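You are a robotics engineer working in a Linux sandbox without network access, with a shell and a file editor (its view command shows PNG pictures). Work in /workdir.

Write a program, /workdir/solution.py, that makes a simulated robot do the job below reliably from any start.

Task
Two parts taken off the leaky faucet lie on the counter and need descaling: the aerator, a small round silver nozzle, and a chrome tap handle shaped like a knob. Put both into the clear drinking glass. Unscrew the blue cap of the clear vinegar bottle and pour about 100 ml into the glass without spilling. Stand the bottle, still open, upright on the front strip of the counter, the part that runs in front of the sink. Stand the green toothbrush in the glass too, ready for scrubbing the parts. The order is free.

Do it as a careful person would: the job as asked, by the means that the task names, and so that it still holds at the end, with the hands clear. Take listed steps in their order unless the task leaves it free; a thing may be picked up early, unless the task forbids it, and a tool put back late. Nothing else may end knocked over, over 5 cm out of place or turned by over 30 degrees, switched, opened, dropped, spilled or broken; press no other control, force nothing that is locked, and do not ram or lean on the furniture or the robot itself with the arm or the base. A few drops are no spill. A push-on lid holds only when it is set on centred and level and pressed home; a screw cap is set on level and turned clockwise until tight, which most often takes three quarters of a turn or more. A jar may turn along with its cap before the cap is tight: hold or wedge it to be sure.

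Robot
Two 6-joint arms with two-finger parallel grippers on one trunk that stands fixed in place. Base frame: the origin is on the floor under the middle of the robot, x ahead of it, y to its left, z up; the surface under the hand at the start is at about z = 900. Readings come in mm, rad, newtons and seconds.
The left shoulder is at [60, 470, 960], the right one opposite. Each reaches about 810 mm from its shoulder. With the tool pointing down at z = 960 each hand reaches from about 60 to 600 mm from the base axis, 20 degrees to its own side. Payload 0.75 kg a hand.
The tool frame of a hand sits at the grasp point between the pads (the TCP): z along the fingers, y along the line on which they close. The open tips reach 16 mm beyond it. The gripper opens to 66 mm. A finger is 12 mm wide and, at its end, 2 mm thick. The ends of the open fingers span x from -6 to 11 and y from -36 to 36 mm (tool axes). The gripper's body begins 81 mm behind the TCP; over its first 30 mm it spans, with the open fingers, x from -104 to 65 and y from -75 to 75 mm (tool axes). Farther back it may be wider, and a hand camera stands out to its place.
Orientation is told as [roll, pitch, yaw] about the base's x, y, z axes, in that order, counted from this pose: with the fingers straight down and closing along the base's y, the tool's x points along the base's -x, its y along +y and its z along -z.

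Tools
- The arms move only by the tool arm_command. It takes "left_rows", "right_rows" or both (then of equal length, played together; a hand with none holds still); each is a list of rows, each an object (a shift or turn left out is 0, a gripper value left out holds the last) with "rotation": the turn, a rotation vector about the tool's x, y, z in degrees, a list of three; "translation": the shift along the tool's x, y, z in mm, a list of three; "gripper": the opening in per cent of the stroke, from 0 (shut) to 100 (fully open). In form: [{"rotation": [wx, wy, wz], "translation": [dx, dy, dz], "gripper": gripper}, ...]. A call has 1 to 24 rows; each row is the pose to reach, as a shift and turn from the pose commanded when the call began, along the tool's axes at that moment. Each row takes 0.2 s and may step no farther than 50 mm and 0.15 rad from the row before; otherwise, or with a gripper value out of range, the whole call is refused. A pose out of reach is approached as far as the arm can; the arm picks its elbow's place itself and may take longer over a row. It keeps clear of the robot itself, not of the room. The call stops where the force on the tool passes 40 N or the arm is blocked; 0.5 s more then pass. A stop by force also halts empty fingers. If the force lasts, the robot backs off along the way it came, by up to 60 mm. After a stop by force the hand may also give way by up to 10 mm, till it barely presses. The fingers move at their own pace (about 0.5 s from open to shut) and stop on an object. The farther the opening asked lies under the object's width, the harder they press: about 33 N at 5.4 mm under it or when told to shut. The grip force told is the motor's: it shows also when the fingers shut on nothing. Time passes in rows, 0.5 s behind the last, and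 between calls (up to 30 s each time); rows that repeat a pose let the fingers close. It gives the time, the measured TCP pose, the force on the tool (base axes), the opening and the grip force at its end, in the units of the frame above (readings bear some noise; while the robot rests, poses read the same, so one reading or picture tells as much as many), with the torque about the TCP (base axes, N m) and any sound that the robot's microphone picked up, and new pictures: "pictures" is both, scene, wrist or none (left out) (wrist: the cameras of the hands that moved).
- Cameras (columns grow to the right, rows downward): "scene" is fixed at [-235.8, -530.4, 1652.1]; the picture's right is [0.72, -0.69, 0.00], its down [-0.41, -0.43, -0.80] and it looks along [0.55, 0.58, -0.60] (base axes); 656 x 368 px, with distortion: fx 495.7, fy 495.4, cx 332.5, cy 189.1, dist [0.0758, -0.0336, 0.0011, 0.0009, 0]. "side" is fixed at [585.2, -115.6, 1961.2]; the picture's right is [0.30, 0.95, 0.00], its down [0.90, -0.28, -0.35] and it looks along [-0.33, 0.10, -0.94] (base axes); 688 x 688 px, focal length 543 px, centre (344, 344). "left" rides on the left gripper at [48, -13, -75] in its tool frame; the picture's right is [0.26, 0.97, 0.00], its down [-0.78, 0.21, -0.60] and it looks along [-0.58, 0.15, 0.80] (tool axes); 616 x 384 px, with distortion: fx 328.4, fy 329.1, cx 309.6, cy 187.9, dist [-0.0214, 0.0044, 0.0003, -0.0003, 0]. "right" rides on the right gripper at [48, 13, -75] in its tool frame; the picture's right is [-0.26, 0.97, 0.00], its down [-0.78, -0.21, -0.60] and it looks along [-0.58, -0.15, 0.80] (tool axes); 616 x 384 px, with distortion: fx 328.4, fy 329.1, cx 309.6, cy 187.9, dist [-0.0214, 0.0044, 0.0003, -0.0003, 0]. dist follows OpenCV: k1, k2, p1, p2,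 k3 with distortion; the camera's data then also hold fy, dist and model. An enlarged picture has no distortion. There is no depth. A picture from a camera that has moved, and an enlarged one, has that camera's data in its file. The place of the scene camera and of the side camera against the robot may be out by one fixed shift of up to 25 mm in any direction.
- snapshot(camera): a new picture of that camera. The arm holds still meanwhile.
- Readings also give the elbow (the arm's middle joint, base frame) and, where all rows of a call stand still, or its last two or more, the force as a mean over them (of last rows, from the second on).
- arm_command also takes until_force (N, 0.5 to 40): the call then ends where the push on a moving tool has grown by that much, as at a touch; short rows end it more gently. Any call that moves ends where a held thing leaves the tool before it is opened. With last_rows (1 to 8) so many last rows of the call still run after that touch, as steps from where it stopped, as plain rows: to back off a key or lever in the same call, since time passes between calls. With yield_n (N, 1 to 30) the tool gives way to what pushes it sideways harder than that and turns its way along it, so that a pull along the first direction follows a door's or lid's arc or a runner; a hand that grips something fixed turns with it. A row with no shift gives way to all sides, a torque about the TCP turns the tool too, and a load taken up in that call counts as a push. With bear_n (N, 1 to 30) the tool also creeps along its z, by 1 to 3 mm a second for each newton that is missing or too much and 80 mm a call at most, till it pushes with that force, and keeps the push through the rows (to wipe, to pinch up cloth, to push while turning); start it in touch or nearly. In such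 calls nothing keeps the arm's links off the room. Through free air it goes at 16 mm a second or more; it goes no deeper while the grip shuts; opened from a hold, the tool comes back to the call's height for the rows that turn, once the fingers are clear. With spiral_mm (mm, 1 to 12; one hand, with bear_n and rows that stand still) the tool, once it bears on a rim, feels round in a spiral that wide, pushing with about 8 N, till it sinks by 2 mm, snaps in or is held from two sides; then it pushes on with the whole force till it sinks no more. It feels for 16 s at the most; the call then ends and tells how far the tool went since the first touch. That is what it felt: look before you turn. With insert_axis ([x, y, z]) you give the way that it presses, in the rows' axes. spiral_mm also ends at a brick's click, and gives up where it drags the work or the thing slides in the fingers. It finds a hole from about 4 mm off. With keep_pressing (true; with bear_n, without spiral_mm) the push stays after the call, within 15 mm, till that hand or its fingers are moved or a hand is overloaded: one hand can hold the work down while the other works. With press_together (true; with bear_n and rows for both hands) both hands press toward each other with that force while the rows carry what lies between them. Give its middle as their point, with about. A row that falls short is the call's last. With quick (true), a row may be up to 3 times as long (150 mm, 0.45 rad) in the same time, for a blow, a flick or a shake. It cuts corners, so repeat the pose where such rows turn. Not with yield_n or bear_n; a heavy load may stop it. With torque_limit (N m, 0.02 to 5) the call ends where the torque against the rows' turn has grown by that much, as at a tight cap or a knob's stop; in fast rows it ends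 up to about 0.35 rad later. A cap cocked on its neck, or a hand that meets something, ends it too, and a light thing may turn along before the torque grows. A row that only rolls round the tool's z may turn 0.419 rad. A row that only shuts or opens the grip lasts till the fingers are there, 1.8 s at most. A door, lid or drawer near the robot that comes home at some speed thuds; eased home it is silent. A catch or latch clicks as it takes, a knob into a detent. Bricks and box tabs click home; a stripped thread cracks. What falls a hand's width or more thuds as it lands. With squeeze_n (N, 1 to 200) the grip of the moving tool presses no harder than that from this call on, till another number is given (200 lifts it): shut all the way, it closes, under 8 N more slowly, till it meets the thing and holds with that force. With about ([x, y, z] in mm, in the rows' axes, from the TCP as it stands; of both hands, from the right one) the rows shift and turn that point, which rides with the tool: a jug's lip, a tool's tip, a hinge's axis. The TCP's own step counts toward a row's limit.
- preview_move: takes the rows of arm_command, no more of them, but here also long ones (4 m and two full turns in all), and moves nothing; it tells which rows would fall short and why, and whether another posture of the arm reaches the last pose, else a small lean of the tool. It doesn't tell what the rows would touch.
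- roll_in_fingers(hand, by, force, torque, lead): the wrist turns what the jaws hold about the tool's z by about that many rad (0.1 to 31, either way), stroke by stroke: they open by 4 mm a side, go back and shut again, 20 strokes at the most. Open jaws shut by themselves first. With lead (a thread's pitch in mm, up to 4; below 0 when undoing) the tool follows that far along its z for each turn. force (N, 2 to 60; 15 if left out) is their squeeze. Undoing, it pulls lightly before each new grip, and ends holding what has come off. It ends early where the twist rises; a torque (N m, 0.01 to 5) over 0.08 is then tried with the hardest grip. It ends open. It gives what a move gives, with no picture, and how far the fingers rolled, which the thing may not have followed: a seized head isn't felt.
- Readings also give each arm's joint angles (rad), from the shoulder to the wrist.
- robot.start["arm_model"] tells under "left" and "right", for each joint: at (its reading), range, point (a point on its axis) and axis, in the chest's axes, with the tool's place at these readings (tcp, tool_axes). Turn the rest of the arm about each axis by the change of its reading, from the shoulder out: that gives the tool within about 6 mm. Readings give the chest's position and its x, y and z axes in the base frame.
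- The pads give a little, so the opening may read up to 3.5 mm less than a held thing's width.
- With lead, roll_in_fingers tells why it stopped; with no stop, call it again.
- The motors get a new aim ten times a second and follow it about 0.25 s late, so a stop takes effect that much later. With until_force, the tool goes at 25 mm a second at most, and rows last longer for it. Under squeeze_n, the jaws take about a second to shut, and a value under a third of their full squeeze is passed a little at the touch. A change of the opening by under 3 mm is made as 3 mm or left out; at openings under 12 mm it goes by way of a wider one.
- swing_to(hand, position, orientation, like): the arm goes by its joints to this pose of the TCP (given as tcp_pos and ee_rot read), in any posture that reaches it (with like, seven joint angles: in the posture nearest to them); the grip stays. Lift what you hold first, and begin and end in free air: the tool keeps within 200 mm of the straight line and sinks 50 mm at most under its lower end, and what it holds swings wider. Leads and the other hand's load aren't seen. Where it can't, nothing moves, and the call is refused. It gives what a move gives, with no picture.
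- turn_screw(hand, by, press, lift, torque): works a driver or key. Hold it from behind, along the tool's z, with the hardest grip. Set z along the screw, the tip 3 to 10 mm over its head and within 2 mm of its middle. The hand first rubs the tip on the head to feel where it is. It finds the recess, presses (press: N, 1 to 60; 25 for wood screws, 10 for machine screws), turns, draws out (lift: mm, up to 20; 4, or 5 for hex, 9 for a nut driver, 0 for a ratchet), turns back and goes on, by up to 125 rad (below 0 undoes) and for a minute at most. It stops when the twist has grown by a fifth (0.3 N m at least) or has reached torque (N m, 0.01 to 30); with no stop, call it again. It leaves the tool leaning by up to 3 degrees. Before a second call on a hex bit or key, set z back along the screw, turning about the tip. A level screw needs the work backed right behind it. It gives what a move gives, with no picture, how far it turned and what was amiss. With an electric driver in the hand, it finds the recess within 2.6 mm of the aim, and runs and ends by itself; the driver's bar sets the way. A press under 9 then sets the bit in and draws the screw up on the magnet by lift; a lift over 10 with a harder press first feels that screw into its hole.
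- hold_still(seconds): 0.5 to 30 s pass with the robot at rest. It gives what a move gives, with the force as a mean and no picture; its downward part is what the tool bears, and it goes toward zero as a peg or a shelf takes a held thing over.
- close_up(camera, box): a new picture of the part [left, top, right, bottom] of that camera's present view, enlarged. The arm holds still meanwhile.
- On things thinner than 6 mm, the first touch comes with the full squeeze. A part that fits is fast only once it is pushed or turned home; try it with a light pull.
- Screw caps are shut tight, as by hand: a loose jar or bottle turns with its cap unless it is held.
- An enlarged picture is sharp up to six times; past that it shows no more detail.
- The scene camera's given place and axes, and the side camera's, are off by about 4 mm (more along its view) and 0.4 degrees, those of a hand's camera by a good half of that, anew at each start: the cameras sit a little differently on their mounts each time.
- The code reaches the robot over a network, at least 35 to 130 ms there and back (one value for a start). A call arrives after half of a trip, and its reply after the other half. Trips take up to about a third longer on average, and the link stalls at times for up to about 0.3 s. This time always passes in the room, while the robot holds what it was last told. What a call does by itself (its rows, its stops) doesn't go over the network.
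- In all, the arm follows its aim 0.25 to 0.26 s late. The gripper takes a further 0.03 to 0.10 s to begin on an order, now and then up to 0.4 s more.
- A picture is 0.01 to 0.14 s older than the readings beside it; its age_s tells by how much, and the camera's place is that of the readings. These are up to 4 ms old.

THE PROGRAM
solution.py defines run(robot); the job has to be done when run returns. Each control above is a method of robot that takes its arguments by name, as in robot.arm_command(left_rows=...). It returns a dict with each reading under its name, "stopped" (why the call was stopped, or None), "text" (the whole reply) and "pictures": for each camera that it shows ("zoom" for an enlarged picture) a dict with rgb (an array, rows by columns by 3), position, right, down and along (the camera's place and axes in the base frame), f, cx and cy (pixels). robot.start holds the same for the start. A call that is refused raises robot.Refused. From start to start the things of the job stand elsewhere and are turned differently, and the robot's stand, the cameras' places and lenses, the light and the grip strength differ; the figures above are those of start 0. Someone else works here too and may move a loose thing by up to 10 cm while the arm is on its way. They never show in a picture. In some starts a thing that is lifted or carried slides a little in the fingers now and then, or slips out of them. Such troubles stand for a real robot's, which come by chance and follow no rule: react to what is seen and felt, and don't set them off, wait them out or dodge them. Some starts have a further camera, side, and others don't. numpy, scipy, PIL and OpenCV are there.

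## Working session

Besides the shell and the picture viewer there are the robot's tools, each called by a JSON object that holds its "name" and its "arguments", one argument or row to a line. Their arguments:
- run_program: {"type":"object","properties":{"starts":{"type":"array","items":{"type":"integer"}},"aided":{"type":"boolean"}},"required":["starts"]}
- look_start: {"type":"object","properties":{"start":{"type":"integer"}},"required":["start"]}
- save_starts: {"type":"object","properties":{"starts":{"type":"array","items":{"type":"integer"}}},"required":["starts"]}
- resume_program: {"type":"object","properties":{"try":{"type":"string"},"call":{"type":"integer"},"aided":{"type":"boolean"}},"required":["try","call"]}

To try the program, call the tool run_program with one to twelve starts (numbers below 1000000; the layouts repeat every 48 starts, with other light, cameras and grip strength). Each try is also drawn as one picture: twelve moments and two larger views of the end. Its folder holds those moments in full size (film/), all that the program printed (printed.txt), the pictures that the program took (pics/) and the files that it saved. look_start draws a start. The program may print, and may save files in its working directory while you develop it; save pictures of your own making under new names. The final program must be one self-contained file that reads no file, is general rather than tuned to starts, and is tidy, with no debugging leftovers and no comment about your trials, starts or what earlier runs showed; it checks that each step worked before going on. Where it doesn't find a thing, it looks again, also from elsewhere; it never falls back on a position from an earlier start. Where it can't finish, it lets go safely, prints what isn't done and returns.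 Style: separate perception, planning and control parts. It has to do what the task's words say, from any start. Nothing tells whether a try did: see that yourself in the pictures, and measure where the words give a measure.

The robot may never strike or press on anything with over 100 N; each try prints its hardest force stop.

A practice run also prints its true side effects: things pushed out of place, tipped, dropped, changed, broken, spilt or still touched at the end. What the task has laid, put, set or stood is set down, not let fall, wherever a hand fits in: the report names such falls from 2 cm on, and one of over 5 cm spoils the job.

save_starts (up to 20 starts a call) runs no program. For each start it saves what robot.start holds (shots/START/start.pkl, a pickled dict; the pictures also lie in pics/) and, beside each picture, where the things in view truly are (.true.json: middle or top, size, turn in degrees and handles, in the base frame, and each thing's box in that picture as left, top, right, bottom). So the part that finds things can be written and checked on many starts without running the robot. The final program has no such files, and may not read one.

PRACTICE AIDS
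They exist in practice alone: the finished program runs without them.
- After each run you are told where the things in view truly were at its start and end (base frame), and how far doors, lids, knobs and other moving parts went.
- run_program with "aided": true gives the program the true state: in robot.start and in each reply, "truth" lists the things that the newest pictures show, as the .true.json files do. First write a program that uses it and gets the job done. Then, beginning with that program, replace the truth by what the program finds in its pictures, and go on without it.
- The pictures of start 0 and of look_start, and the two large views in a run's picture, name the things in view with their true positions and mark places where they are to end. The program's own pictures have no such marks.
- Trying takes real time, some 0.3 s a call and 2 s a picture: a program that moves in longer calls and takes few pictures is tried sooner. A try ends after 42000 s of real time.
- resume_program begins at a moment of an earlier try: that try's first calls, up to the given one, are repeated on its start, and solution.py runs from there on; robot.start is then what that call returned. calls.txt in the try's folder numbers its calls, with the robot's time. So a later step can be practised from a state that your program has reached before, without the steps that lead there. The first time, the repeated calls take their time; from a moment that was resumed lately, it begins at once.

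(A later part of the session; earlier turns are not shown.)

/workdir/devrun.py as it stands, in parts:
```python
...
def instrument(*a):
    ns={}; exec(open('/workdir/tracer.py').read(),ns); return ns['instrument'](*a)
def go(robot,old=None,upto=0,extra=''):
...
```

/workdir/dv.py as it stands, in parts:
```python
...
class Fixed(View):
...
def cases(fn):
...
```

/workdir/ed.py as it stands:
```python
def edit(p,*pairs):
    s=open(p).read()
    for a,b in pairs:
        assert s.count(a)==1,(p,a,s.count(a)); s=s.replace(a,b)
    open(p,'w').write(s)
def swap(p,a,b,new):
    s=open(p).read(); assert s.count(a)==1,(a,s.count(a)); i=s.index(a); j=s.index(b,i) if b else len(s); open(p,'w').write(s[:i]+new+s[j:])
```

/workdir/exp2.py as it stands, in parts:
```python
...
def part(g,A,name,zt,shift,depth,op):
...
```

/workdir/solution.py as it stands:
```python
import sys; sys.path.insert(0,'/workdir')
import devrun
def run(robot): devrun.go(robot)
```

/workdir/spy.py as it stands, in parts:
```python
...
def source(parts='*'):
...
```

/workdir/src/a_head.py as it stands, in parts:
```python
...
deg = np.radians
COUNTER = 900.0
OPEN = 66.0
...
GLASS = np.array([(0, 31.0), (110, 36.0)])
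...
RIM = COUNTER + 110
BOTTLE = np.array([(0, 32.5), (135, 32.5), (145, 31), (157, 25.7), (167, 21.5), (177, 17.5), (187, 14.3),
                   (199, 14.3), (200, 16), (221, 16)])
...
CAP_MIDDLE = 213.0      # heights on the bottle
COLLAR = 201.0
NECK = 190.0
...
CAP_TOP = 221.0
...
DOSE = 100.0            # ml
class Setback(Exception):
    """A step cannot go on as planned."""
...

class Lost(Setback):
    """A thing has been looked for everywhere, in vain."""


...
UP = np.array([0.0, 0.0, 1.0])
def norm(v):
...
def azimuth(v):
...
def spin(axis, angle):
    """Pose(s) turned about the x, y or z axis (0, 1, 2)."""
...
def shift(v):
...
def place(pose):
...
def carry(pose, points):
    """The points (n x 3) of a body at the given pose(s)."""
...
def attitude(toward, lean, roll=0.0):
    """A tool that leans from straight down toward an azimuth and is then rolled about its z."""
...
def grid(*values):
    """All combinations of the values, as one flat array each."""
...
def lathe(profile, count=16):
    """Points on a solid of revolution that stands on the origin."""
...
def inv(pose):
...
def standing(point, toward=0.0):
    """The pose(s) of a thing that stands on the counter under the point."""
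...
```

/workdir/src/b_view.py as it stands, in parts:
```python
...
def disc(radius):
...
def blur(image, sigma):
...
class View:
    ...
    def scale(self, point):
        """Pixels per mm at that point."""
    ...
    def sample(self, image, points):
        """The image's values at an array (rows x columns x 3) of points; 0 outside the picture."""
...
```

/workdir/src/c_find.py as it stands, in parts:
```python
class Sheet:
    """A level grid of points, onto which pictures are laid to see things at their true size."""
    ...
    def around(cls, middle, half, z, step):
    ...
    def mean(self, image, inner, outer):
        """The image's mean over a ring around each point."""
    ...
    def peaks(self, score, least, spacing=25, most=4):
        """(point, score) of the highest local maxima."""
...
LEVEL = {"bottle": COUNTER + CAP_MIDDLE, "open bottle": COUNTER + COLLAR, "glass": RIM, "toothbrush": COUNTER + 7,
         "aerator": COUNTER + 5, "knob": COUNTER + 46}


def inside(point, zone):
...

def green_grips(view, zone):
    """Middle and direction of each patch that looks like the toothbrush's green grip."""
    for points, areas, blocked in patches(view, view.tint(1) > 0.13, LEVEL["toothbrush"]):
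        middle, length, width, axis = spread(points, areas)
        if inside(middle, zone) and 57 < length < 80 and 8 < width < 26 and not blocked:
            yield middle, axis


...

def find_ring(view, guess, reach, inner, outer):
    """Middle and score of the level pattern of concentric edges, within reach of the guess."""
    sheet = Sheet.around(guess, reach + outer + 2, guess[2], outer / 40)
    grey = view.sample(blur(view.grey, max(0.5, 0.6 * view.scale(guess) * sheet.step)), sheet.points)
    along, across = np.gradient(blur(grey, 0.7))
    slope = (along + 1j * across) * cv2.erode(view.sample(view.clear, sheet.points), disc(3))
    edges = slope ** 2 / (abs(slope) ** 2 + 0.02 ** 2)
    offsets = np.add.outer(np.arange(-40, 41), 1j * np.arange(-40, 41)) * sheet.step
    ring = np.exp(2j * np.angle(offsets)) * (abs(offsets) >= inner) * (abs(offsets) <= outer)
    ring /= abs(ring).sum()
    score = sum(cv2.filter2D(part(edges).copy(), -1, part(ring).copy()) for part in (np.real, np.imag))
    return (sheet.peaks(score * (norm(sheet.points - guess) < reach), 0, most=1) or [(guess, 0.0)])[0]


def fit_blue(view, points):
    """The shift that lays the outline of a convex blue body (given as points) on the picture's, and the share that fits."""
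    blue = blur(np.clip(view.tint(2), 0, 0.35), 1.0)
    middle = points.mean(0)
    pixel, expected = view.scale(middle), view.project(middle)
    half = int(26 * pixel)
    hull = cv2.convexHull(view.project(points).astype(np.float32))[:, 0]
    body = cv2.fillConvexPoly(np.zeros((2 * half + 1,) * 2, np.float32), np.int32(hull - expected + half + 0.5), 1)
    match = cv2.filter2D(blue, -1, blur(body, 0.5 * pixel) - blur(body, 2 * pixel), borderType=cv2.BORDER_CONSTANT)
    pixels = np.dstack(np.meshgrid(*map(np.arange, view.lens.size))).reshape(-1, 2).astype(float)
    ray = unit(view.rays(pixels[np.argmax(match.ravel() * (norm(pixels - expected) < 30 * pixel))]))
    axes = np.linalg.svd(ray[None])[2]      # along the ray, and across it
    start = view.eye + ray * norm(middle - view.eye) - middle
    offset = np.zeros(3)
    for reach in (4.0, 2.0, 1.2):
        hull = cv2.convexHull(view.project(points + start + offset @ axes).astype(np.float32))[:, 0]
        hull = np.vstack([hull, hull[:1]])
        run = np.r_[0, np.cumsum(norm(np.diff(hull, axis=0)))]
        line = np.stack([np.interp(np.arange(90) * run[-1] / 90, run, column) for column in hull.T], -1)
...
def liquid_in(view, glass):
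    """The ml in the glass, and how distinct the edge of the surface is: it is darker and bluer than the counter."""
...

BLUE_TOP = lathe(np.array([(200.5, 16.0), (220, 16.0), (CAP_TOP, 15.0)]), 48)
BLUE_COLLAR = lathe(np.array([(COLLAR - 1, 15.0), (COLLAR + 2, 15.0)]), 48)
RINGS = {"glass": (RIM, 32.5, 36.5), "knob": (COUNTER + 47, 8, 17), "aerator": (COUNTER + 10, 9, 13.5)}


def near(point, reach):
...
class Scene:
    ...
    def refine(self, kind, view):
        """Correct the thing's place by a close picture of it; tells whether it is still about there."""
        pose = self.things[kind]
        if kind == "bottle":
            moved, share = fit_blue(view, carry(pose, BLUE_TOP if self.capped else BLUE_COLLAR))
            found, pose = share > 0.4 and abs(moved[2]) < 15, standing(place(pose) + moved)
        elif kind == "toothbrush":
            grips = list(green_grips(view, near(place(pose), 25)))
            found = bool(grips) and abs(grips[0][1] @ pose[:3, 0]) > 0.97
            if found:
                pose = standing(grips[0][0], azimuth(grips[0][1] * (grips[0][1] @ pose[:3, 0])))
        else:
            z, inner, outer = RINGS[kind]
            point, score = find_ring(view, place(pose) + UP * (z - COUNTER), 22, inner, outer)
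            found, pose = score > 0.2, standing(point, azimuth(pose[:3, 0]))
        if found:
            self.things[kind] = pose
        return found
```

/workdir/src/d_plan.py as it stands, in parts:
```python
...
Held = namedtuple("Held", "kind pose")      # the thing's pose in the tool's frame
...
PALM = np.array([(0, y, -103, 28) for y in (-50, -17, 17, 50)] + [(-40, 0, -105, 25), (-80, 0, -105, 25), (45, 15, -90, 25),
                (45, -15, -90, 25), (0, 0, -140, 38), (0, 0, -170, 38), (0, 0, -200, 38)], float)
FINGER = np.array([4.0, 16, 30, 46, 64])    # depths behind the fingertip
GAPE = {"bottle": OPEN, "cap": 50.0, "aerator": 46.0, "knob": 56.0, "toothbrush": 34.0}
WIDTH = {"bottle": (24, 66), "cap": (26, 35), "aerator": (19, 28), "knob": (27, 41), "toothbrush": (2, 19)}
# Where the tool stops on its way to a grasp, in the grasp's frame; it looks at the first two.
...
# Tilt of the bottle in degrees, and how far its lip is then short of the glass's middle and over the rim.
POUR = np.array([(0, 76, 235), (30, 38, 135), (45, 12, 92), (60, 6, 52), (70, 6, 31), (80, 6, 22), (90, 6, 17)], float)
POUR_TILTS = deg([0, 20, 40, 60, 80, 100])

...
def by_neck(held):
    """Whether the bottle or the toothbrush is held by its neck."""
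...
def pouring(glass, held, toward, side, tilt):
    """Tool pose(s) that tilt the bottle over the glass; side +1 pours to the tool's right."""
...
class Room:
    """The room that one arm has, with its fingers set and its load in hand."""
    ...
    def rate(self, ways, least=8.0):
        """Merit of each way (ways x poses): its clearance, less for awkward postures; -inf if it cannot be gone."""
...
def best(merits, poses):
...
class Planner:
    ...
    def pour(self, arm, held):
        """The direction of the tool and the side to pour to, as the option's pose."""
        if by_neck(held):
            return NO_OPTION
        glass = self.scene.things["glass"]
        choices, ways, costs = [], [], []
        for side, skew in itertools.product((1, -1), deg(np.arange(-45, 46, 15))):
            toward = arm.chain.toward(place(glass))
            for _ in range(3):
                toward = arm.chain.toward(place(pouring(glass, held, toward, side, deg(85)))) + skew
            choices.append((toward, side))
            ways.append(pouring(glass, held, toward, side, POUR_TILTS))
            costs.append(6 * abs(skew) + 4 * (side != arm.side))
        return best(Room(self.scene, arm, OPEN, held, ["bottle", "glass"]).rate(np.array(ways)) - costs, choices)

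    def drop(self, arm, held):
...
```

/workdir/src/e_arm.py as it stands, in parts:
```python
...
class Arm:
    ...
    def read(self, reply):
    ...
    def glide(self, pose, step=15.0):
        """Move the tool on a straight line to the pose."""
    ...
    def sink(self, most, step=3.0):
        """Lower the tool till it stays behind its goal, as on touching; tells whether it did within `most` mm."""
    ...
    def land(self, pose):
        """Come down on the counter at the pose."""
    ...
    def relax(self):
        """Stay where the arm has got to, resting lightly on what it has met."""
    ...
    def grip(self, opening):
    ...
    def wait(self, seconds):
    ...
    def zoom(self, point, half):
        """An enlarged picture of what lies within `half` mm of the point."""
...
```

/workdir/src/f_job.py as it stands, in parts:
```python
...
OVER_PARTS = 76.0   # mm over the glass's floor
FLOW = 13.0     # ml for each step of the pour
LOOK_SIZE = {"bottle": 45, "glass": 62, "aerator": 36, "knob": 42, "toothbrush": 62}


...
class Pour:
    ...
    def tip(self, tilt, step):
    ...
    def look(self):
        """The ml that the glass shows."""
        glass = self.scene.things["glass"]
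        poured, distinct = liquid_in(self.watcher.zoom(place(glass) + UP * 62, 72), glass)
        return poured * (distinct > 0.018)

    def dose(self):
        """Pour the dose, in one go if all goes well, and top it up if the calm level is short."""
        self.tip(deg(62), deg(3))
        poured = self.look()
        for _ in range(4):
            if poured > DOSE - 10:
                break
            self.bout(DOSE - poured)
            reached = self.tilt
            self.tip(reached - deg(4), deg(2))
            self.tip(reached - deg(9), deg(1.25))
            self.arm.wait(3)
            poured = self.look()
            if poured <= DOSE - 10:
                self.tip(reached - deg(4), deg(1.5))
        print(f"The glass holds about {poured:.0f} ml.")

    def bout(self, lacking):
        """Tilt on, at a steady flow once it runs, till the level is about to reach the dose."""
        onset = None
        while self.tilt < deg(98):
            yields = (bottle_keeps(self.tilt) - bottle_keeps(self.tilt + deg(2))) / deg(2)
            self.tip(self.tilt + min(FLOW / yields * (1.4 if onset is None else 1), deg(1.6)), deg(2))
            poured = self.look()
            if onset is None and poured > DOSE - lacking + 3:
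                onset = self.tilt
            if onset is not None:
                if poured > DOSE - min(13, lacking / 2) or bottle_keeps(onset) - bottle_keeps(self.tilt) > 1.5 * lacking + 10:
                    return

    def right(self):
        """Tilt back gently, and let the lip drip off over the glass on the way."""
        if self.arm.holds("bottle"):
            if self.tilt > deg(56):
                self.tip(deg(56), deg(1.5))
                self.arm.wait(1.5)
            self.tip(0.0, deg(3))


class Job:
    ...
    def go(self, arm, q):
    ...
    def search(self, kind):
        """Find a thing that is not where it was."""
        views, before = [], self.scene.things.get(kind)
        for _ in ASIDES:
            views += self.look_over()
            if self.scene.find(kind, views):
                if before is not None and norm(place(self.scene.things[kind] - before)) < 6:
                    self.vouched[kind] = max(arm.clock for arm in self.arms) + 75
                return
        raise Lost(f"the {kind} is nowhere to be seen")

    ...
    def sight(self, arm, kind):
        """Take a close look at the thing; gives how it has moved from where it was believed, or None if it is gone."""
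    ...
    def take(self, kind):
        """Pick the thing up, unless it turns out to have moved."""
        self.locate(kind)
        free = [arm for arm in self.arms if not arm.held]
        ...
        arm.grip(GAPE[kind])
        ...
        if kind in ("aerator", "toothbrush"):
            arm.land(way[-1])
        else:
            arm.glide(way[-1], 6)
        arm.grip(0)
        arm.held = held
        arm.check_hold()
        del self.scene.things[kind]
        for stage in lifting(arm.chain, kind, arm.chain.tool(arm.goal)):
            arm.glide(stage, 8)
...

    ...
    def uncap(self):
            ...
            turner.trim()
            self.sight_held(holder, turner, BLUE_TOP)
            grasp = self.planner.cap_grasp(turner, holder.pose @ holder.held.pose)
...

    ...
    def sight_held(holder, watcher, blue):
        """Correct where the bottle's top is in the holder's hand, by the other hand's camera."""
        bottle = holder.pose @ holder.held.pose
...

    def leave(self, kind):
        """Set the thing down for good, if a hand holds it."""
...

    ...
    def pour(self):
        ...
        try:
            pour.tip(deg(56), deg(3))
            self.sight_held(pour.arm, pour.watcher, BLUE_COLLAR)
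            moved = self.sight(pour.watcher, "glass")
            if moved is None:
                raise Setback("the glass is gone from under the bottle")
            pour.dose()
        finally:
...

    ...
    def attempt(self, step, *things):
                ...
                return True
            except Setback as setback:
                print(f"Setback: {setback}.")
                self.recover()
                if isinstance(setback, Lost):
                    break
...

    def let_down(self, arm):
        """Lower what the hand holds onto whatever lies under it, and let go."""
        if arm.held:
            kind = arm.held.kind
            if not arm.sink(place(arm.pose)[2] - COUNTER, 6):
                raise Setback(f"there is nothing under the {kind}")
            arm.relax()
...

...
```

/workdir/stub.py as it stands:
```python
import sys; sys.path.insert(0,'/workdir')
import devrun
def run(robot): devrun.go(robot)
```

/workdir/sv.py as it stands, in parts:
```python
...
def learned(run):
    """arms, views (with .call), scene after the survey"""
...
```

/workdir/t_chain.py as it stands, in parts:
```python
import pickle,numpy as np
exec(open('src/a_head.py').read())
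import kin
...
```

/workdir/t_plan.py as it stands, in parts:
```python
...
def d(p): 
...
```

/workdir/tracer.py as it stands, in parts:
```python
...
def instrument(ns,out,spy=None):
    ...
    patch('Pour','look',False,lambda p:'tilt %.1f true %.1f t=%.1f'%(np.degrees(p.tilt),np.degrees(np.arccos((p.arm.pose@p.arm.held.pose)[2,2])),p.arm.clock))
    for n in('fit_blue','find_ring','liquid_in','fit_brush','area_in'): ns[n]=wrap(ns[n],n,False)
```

View /workdir/v/a.png

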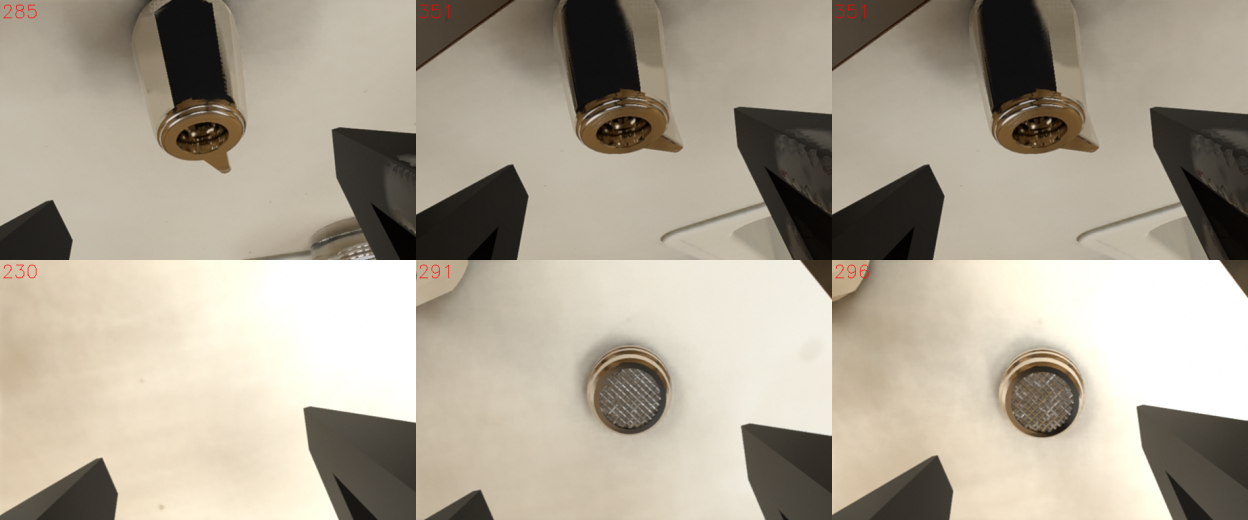

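```bash
cd /workdir && export OMP_NUM_THREADS=1 OPENBLAS_NUM_THREADS=1 && cat > t1.py <<'E'
from sv import *
import re
def ring2(view, guess, reach, inner, outer, mask, sm):
    sheet = Sheet.around(guess, reach + outer + 2, guess[2], outer / 40)
    grey = view.sample(blur(view.grey, max(0.5, 0.6 * view.scale(guess) * sheet.step)), sheet.points)
    along, across = np.gradient(blur(grey, 0.7))
    slope = (along + 1j * across) * cv2.erode(view.sample(view.clear if mask else np.ones_like(view.grey), sheet.points), disc(3))
    edges = slope ** 2 / (abs(slope) ** 2 + 0.02 ** 2)
    offsets = np.add.outer(np.arange(-40, 41), 1j * np.arange(-40, 41)) * sheet.step
    ring = np.exp(2j * np.angle(offsets)) * (abs(offsets) >= inner) * (abs(offsets) <= outer)
    ring /= abs(ring).sum()
    score = sum(cv2.filter2D(part(edges).copy(), -1, part(ring).copy()) for part in (np.real, np.imag))
    if sm: score=blur(score,sm)
    return (sheet.peaks(score * (norm(sheet.points - guess) < reach), 0, most=1) or [(guess, 0.0)])[0]
res={}
for R in sorted(glob.glob('runs/032*')):
    R=R[5:]; arms,V,sc=learned(R); log=open(f'runs/{R}/log.txt').read()
    for c,g,i,o in re.findall(r'#(\d+) find_ring (\[.*?\]) 22 (\S+) (\S+)',log):
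        v=V[int(c)]; g=np.array(eval(g)); a=(v,g,22,float(i),float(o))
        p0,s0=ring2(*a,1,0); p1,s1=ring2(*a,0,0); p2,s2=ring2(*a,0,2)
        res.setdefault(o,[]).append('%.0f/%.0f/%.0f'%(100*s0,100*s1,100*s2)+('(%s:%s %.0f,%.0f)'%(R[9:],c,norm(p1-p0),norm(p2-p0)) if max(norm(p1-p0),norm(p2-p0))>1.5 else ''))
    calls=[int(c) for c in re.findall(r'#(\d+) liquid_in',log)]
    if not calls: continue
    g=[m for m in re.findall(r'#(\d+) refine glass -> True P\[(.*?)\]',log) if int(m[0])<calls[0]][-1]; g=np.array(eval(g[1]),float); g[2]=RIM
    o=R
    for mask,sm in((1,2),(0,2),(1,3)):
        r=[ring2(V[c],g,22,32.5,36.5,mask,sm) for c in calls[:1]+calls[1:40][-16::2]]; P=np.array([p for p,_ in r]); S=[s for _,s in r]
        o+=' | off %.1f spread %.1f %.2f-%.2f'%(norm(P.mean(0)-g),norm(P-P.mean(0)).max(),min(S),max(S))
    print(o,flush=True)
for k in res: print(k,' '.join(res[k]))
E
python t1.py
```

```text
032_start10 | off 2.2 spread 0.6 0.35-0.53 | off 1.7 spread 0.4 0.50-0.61 | off 2.1 spread 0.5 0.30-0.46
032_start12 | off 1.9 spread 0.6 0.24-0.27 | off 1.7 spread 0.6 0.43-0.53 | off 2.1 spread 0.4 0.20-0.22
032_start13 | off 2.4 spread 0.7 0.43-0.67 | off 2.4 spread 0.6 0.57-0.68 | off 2.4 spread 0.6 0.37-0.59
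032_start15 | off 1.2 spread 0.7 0.34-0.57 | off 1.3 spread 0.6 0.47-0.58 | off 1.5 spread 0.5 0.30-0.49
032_start6 | off 0.2 spread 0.6 0.34-0.46 | off 0.4 spread 0.4 0.53-0.64 | off 0.1 spread 0.4 0.29-0.40
032_start62 | off 1.7 spread 0.4 0.32-0.58 | off 1.7 spread 0.5 0.47-0.59 | off 1.8 spread 0.3 0.28-0.51
032_start66 | off 11.1 spread 26.6 0.06-0.15 | off 10.5 spread 16.0 0.10-0.16 | off 10.3 spread 21.9 0.05-0.12
032_start71 | off 1.5 spread 1.2 0.37-0.52 | off 1.5 spread 0.5 0.49-0.58 | off 1.7 spread 0.8 0.33-0.45
032_start8 | off 3.2 spread 1.3 0.27-0.44 | off 3.3 spread 1.3 0.40-0.54 | off 3.1 spread 1.3 0.24-0.38
36.5 67/67/61(10:127 0,2) 37/69/62(10:130 3,2) 60/60/56(10:251 0,2) 61/61/56 66/66/60 64/64/57(12:134 0,2) 31/60/53(12:140 1,2) 66/66/58(12:265 0,2) 61/61/55(12:370 0,2) 68/68/62(12:505 0,2) 73/73/67(13:135 0,2) 45/68/60(13:138 0,2) 64/64/57 64/64/56 73/73/65 39/57/49 65/65/60(15:292 0,2) 62/62/56(15:329 0,2) 66/66/59(15:381 0,2) 68/68/62 37/69/63 65/65/59(6:266 0,2) 62/62/57(6:312 0,2) 68/68/61 66/66/59(62:133 0,2) 39/56/51(62:139 0,2) 63/63/56(62:269 0,2) 62/62/55(62:309 0,2) 69/69/62 68/68/61 77/77/69(66:178 0,2) 34/50/43 15/15/13 3/3/2 64/64/56(67:188 0,2) 57/57/49(67:194 0,2) 73/73/63(67:301 0,2) 64/64/55(67:356 0,2) 71/71/64(67:428 0,2) 69/69/62 42/67/58(71:136 1,2) 59/59/54(71:251 0,2) 68/68/62(71:288 0,2) 71/71/63 75/75/67 39/62/55(8:138 4,2) 55/55/49(8:325 0,2) 63/63/58(8:439 0,2) 57/57/50
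13.5 53/53/50 53/53/51 56/56/54 46/46/44 54/54/51 54/54/52 63/63/60 59/59/56 61/61/58 57/57/54 61/61/59 59/59/57 55/55/53 54/54/51 51/51/49 47/47/45 57/57/55 53/53/51 56/56/54 1/5/5(8:230 43,43) 62/62/58 63/63/60
17 35/35/34 33/33/32 11/36/35(12:285 3,2) 37/37/36 7/36/34(12:351 4,3) 35/35/33 34/34/33 34/34/33 35/35/34 36/36/35 34/34/33 31/31/30 33/33/32 34/34/33 35/35/34 39/39/37 38/38/37 41/41/39 36/36/34 39/39/37 38/38/36 38/38/36 38/38/37
```

```bash
cd /workdir && export OMP_NUM_THREADS=1 OPENBLAS_NUM_THREADS=1 && python - <<'E'
from ed import *
edit('src/a_head.py',('COLLAR = 201.0','COLLAR = 200.3'),
('''class Lost(Setback):
    """A thing has been looked for everywhere, in vain."""''','''class DeadEnd(Setback):
    """Beginning the step anew would not help."""'''))
edit('src/c_find.py',
('''    slope = (along + 1j * across) * cv2.erode(view.sample(view.clear, sheet.points), disc(3))
''','''    slope = (along + 1j * across) * cv2.erode(view.sample(np.ones_like(view.grey), sheet.points), disc(3))
'''),
('''    score = sum(cv2.filter2D(part(edges).copy(), -1, part(ring).copy()) for part in (np.real, np.imag))
''','''    score = blur(sum(cv2.filter2D(part(edges).copy(), -1, part(ring).copy()) for part in (np.real, np.imag)), 2)
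'''),
('(norm(pixels - expected) < 30 * pixel)','(norm(pixels - expected) < 38 * pixel)'),
('''BLUE_TOP = lathe(np.array([(200.5, 16.0), (220, 16.0), (CAP_TOP, 15.0)]), 48)
BLUE_COLLAR = lathe(np.array([(COLLAR - 1, 15.0), (COLLAR + 2, 15.0)]), 48)
''','''BLUE_CAP = lathe(np.array([(200.5, 16.0), (220, 16.0), (CAP_TOP, 15.0)]), 48)
BLUE_LID = BLUE_CAP[BLUE_CAP[:, 2] >= 220]     # seen from above, the cap's side may be too dark to show its colour
BLUE_COLLAR = lathe(np.array([(COLLAR - 1, 14.8), (COLLAR, 15.3), (COLLAR + 1, 14.8)]), 48)
'''),
('BLUE_TOP if self.capped','BLUE_CAP if self.capped'),
('''def green_grips(view, zone):''','''def green_grips(view, zone, whole=True):'''),
('8 < width < 26 and not blocked:','8 < width < 26 and not (whole and blocked):'),
('green_grips(view, near(place(pose), 25))','green_grips(view, near(place(pose), 25), whole=False)'),
('''def find_ring(view, guess, reach, inner, outer):
    """Middle and score of the level pattern of concentric edges, within reach of the guess."""
''','''def find_ring(view, kind, pose, reach):
    """The middle of the concentric edges on the thing's top, within reach of its pose; None if there are none."""
    z, inner, outer = RINGS[kind]
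    guess = place(pose) + UP * (z - COUNTER)
'''),
('''    return (sheet.peaks(score * (norm(sheet.points - guess) < reach), 0, most=1) or [(guess, 0.0)])[0]
''','''    return next((point for point, _ in sheet.peaks(score * (norm(sheet.points - guess) < reach), 0.2)), None)
'''),
('''            z, inner, outer = RINGS[kind]
            point, score = find_ring(view, place(pose) + UP * (z - COUNTER), 22, inner, outer)
            found, pose = score > 0.2, standing(point, azimuth(pose[:3, 0]))
''','''            point = find_ring(view, kind, pose, 22)
            found = point is not None
            if found:
                pose = standing(point, azimuth(pose[:3, 0]))
'''),
('''RINGS = {"glass": (RIM, 32.5, 36.5), "knob": (COUNTER + 47, 8, 17), "aerator": (COUNTER + 10, 9, 13.5)}
''',''),
('''         "aerator": COUNTER + 5, "knob": COUNTER + 46}
''','''         "aerator": COUNTER + 5, "knob": COUNTER + 46}
RINGS = {"glass": (RIM, 32.5, 36.5), "knob": (COUNTER + 47, 8, 17), "aerator": (COUNTER + 10, 9, 13.5)}     # level and radii
'''))
edit('src/d_plan.py',
('"toothbrush": (2, 19)}','"toothbrush": (0.6, 19)}'),
('[(0, 76, 235), (30, 38, 135), (45, 12, 92), (60, 6, 52), (70, 6, 31), (80, 6, 22), (90, 6, 17)]','[(0, 76, 240), (30, 50, 148), (45, 28, 104), (60, 8, 60), (70, 6, 36), (80, 6, 24), (90, 6, 18)]'),
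('POUR_TILTS = deg([0, 20, 40, 60, 80, 100])','POUR_TILTS = deg([0, 20, 45, 60, 80, 100])'),
('''        return best(Room(self.scene, arm, OPEN, held, ["bottle", "glass"]).rate(np.array(ways)) - costs, choices)
''','''        merits = np.minimum(Room(self.scene, arm, OPEN, held, ["bottle", "glass"]).rate(np.array(ways)),
                            Room(self.scene, arm, 2 * BOTTLE[0, 1], but=["bottle"]).rate(np.array(ways)) + 12)
        return best(merits - costs, choices)
'''))
edit('src/f_job.py',
('''        poured, distinct = liquid_in(self.watcher.zoom(place(glass) + UP * 62, 72), glass)
''','''        view = self.watcher.zoom(place(glass) + UP * 62, 72)
        if find_ring(view, "glass", glass, 6) is None:
            raise Setback("the glass is no longer under the bottle")
        poured, distinct = liquid_in(view, glass)
'''),
('''        for _ in range(4):
            if poured > DOSE - 10:
                break
            self.bout(DOSE - poured)
            reached = self.tilt
''','''        reached = self.tilt
        for _ in range(4):
            if poured > DOSE - 10 or reached >= EMPTIED:
                break
            if reached > self.tilt:
                self.tip(reached - deg(4), deg(1.5))
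            self.bout(DOSE - poured)
            reached = self.tilt
'''),
('''            poured = self.look()
            if poured <= DOSE - 10:
                self.tip(reached - deg(4), deg(1.5))
        print(f"The glass holds about {poured:.0f} ml.")
''','''            poured = self.look()
        print(f"The glass holds about {poured:.0f} ml.")
        if abs(poured - DOSE) > 25:
            raise DeadEnd("the glass does not hold the dose")
'''),
('while self.tilt < deg(98):','while self.tilt < EMPTIED:'),
('FLOW = 13.0     # ml for each step of the pour\n','FLOW = 13.0         # ml for each step of the pour\nDRY, EMPTIED = deg([60, 98])    # tilts of the bottle at which nothing runs yet, and nothing is left\n'),
('self.tip(deg(62), deg(3))','self.tip(DRY + deg(3), deg(1))'),
('''            if self.tilt > deg(56):
                self.tip(deg(56), deg(1.5))''','''            if self.tilt > DRY:
                self.tip(DRY, deg(1.5))'''),
('raise Lost(','raise DeadEnd('),('isinstance(setback, Lost)','isinstance(setback, DeadEnd)'),
('''            arm.land(way[-1])
        else:
            arm.glide(way[-1], 6)
''','''            arm.land(way[-1])
        else:
            arm.glide(way[-1], 6)
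        if kind == "toothbrush" and by_neck(held):      # the tips of a banked hand rise as it shuts
            arm.grip(16)
            arm.sink(12, 2.5)
            arm.relax()
'''),
('self.sight_held(holder, turner, BLUE_TOP)','self.sight_held(holder, turner, BLUE_LID)'),
('''            pour.tip(deg(56), deg(3))
            self.sight_held(pour.arm, pour.watcher, BLUE_COLLAR)
            moved = self.sight(pour.watcher, "glass")
            if moved is None:
                raise Setback("the glass is gone from under the bottle")
''','''            pour.tip(DRY, deg(3))
            pour.arm.wait(1)
            self.sight_held(pour.arm, pour.watcher, BLUE_COLLAR)
'''),
('''            kind = arm.held.kind
            if not arm.sink(place(arm.pose)[2] - COUNTER, 6):
''','''            kind, (x, _, z) = arm.held.kind, place(arm.pose)
            if not (40 < x - self.scene.edge < 230 and arm.sink(z - COUNTER, 6)):
'''),
('''"""Lower what the hand holds onto whatever lies under it, and let go."""''','''"""Lower what the hand holds onto the counter right under it, and let go."""'''),
('there is nothing under the {kind}','the {kind} is not over the counter'))
swap('src/f_job.py','''        """Correct where the bottle's top is in''','    def leave(','''        """Correct how the bottle has slid and swivelled in the holder's hand, by the other hand's look at its top."""
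        points = carry(holder.pose @ holder.held.pose, blue)
        moved, share = fit_blue(watcher.zoom(points.mean(0), 55), points)
        if share < 0.35:
            raise Setback("the bottle's top is not to be seen")
        top, moved = carry(holder.held.pose, blue).mean(0), moved @ holder.pose[:3, :3]
        swivel = np.clip(moved[2] / -top[0], -deg(12), deg(12))
        holder.held = Held("bottle", shift(top + moved) @ spin(1, swivel) @ shift(-top) @ holder.held.pose)

''')
s=open('tracer.py').read().replace("for n in('fit_blue','find_ring',","for n in('fit_blue',"); open('tracer.py','w').write(s)
E
cat > t1.py <<'E'
from dv import *
held=Held('bottle',inv(shift((0,0,120))@attitude(0.,np.pi/2)@shift((0,0,14))))
def table(held):
    o=[]
    for t in range(0,101,5):
        P=pouring(standing(np.zeros(3)),held,0.,1,deg(t)); depth,side=grid(np.r_[FINGER,80],[-1,1]); balls=np.vstack([np.c_[np.full_like(depth,3),side*(27+1+.175*depth),16-depth,6+.2*depth],PALM])
        G=carry(standing(np.zeros(3)),lathe(GLASS,40)); o.append('%d:%.0f/%.0f'%(t,(cdist(carry(P,balls[:,:3]),G).min(1)-balls[:,3]).min(),cdist(carry(P@held.pose,lathe(BOTTLE[:-2],40)),G).min()))
    print(' '.join(o))
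table(held); table(Held('bottle',shift((12,0,-22))@held.pose))
bad=[(n,d['call'],m,round(s,2)) for n,d in cases('fit_blue') if 'sight' in d['who'] for m,s in [fit_blue(Fixed(d),d['args'][0])] if norm(m-d['res'][0])>2]
print(bad)
E
python t1.py; cat t_plan.py | head -50
```

```text
0:94/30 5:87/35 10:81/48 15:77/56 20:65/62 25:56/66 30:49/66 35:42/62 40:38/56 45:35/48 50:34/41 55:34/33 60:35/26 65:40/23 70:44/18 75:45/17 80:42/15 85:42/16 90:41/16 95:41/19 100:42/21
0:97/30 5:87/35 10:79/48 15:74/56 20:69/62 25:57/66 30:46/66 35:37/62 40:29/56 45:22/48 50:19/41 55:18/33 60:18/26 65:23/23 70:28/18 75:28/17 80:24/15 85:23/16 90:21/16 95:21/19 100:21/21
[('032_12', 229, array([12.2, 24.9, -1.3]), np.float64(0.52))]
from sv import *
import time,sys
ST=pickle.load(open('/workdir/shots/0/start.pkl','rb'))
def scene_of(s):
    L=LAY[s%48]; sc=Scene(); top=L.get('counter front strip',{'top':[435,-50]})['top']; sc.edge=top[0]-140; sc.sink=top[1]
    for k in THINGS:
        t=L[NAMES[k]]; c=np.array(t['centre']); yaw=deg(t['yaw'])
        if k=='toothbrush': c=c-37*heading(yaw)
        if k=='knob': c=c-4*heading(yaw)
        sc.things[k]=standing(c,yaw)
    if 'scrubbing brush' in L:
        t=L['scrubbing brush']; sc.clutter=carry(standing(np.array(t['centre']),deg(t['yaw'])),np.stack(grid(np.arange(-90,91,10.),np.arange(-40,41,10.),np.arange(5,90,10.)),-1))
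    return sc
def perturb(sc,s):
    rng=np.random.default_rng(s); k=THINGS[rng.integers(5)]
    for _ in range(200):
        T=shift(heading(rng.uniform(0,7))*rng.uniform(40,100))@sc.things[k]; p=carry(T,SHAPES[k])
        if cKDTree(np.vstack([sc.clutter,*sc.points([k])])[:,:2]).query(p[:,:2])[0].min()>30 and p[:,0].min()>sc.edge+5 and p[:,0].max()<sc.edge+275: sc.things[k]=T; print(end=''); sc.moved=k; return
def d(p): 
    return 'az%.0f lean%.0f'%(np.degrees(facing(p)),np.degrees(np.arctan2(-p[2,0],-p[2,2])))
if __name__=='__main__':
  for s in (map(int,sys.argv[1:]) if sys.argv[1:] else range(48)):
    sc=scene_of(s)
    if s>=48: perturb(sc,s)
    r=types.SimpleNamespace(start=ST); arms=[Arm(r,h) for h in('left','right')]; P=Planner(sc,arms); out=[]; t=time.time()
    for a in arms: a.goal=a.q=PARK
    for kind in('bottle','aerator','knob','toothbrush'):
        try:
            for i in range(3):
                P=Planner(sc,arms); arm,pose,held=need(P.grasp(arms,kind,sc.things[kind]),'take '+kind); o=P.use(arm,held); p=P.pass_on(arm,held) if o.merit<-15 else NO_OPTION
                if p.merit<=o.merit: break
                out.append('PASS%.0f'%p.merit+arm.hand[0]+'n'*int(by_neck(held)))
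                if kind=='toothbrush': out.append('%s g%.0f'%(place(p.pose).round(),P.grasps(arm,kind,sc.things[kind])[2].max())); arm=P.other(arm); pose=receiving(arm,p.pose@held.pose); held=RECEIVED; o=P.use(arm,held); break
                sc.things[kind]=p.pose@held.pose
            m=P.grasps(arm,kind,sc.things[kind]); m=m[2][np.argmin(abs(m[0]-pose).sum((1,2)))]
            sp=lambda T:norm(place(arm.chain.frames(arm.chain.solve(T))[2])-arm.chain.shoulder).max(); W=pouring(sc.things['glass'],held,*o.pose,POUR_TILTS) if kind=='bottle' else insertion(held,o.pose); out.append(f'{kind[:2]}:{arm.hand[0]} {m:.0f}/{o.merit:.0f} s{sp(approach(held,pose)):.0f}/{sp(W):.0f}'+(' r%.0f/%.0f'%(norm((place(pose)-arm.chain.shoulder)[:2]),norm((place(W)-arm.chain.shoulder)[:,:2]).max()) if kind=='bottle' else ''))
            del sc.things[kind]
            if 1:
                way=pouring(sc.things['glass'],held,*o.pose,POUR_TILTS) if kind=='bottle' else np.array([insertion(held,o.pose)[0],*between(*insertion(held,o.pose),45)])
                qs=arm.chain.solve(way); arm.held=held; arm.goal=qs[0]; w=P.other(arm); arm.width=WIDTH[kind][1]
                try:
                    q=P.viewpoint(w,{'bottle':105,'toothbrush':135}.get(kind,105),qs); P.route(w,q); e=place(w.camera.pose(q))-place(sc.things['glass'])-UP*105
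                    ('V%.0f/%.0f/%.0f'%(norm(e),np.degrees(np.arcsin(e[2]/norm(e))),np.degrees(wrap(azimuth(-e)-facing(way[0])))))
                except Setback as e: out.append('NOVIEW '+str(e))
                arm.held=None; arm.goal=PARK; arm.width=66
            if kind=='bottle':
                P.station(arm,held).merit>-50 or out.append('NOSTATION'); c=Held('cap',shift((0,0,18))@spin(1,np.pi)); o=P.rest(P.other(arm),c); sc.things['cap']=o.pose@c.pose
                o=P.rest(arm,held); sc.things['bottle']=o.pose@held.pose; out.append('rest%.0f@%.0f'%(o.merit,place(sc.things['bottle'])[1]-sc.sink))
            elif 0: out.append('z%.0f l%.0f'%(carry(o.pose@held.pose,SHAPES[kind])[:,2].min(),np.degrees(np.arccos(-o.pose[2,2]))))
        except Setback as e: out.append('FAIL '+str(e))
```

```bash
cd /workdir && export OMP_NUM_THREADS=1 OPENBLAS_NUM_THREADS=1 && python - <<'E'
from ed import *
edit('src/f_job.py',('''            except Setback as setback:
                print(f"Setback: {setback}.")''','''            except Exception as setback:    # whatever went wrong, the hands must not be left in the midst of it
                print(f"Setback: {setback}.")'''))
E
cat > build.py <<'E'
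from spy import source
open('/workdir/solution.py','w').write(source())
E
cp stub.py solution.py; (timeout 550 python t_plan.py $(seq 0 2 47) > o0.txt 2>&1 & timeout 550 python t_plan.py $(seq 1 2 47) > o1.txt 2>&1; wait); cat o0.txt o1.txt | sort -n | grep -o "^ *[0-9]* \|PASS[-0-9]*[lr]n*\|bo:. [-0-9/]*\|FAIL.*\|NO.*" | tr '\n' ' ' | cut -c1-2500
```

```text
0  bo:l 28/22 1  bo:l 18/27 2  bo:l 28/27 3  bo:l 28/17 4  bo:l 28/6 5  bo:l 26/26 6  bo:l 15/27 7  bo:l 28/27 8  bo:l 28/5 9  bo:l 28/25 10  bo:l 28/25 11  bo:l 15/26 12  bo:r 28/26 13  bo:l 28/9 14  bo:r 16/27 PASS-25l 15  PASS-2l bo:r 28/26 16  bo:l 27/27 17  bo:l 28/16 18  PASS-18l bo:r 28/10 PASS-25l 19  PASS-5l bo:r 28/23 PASS-17l 20  bo:r -14/27 PASS-13l 21  bo:l 28/22 22  bo:l 28/7 23  bo:l 18/7 24  bo:l 28/19 25  bo:l 28/24 26  bo:l 28/26 27  bo:r 28/27 PASS-14l 28  bo:l 11/27 29  bo:l 28/25 30  bo:l 28/11 31  bo:l 28/22 32  bo:l 28/6 PASS-16l 33  bo:l 28/5 34  bo:l 25/22 35  bo:l 13/27 PASS-15r 36  bo:r 28/27 37  bo:l 28/25 38  bo:l 24/26 39  PASS-1l bo:r 28/27 PASS-22l 40  PASS-1ln bo:l 28/27 PASS-8r 41  PASS-13ln bo:r 28/21 PASS-18l 42  bo:r 28/27 43  bo:l 28/25 44  bo:l 28/25 45  bo:l 28/26 46  bo:l 13/27 47  bo:r 3/27 
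```

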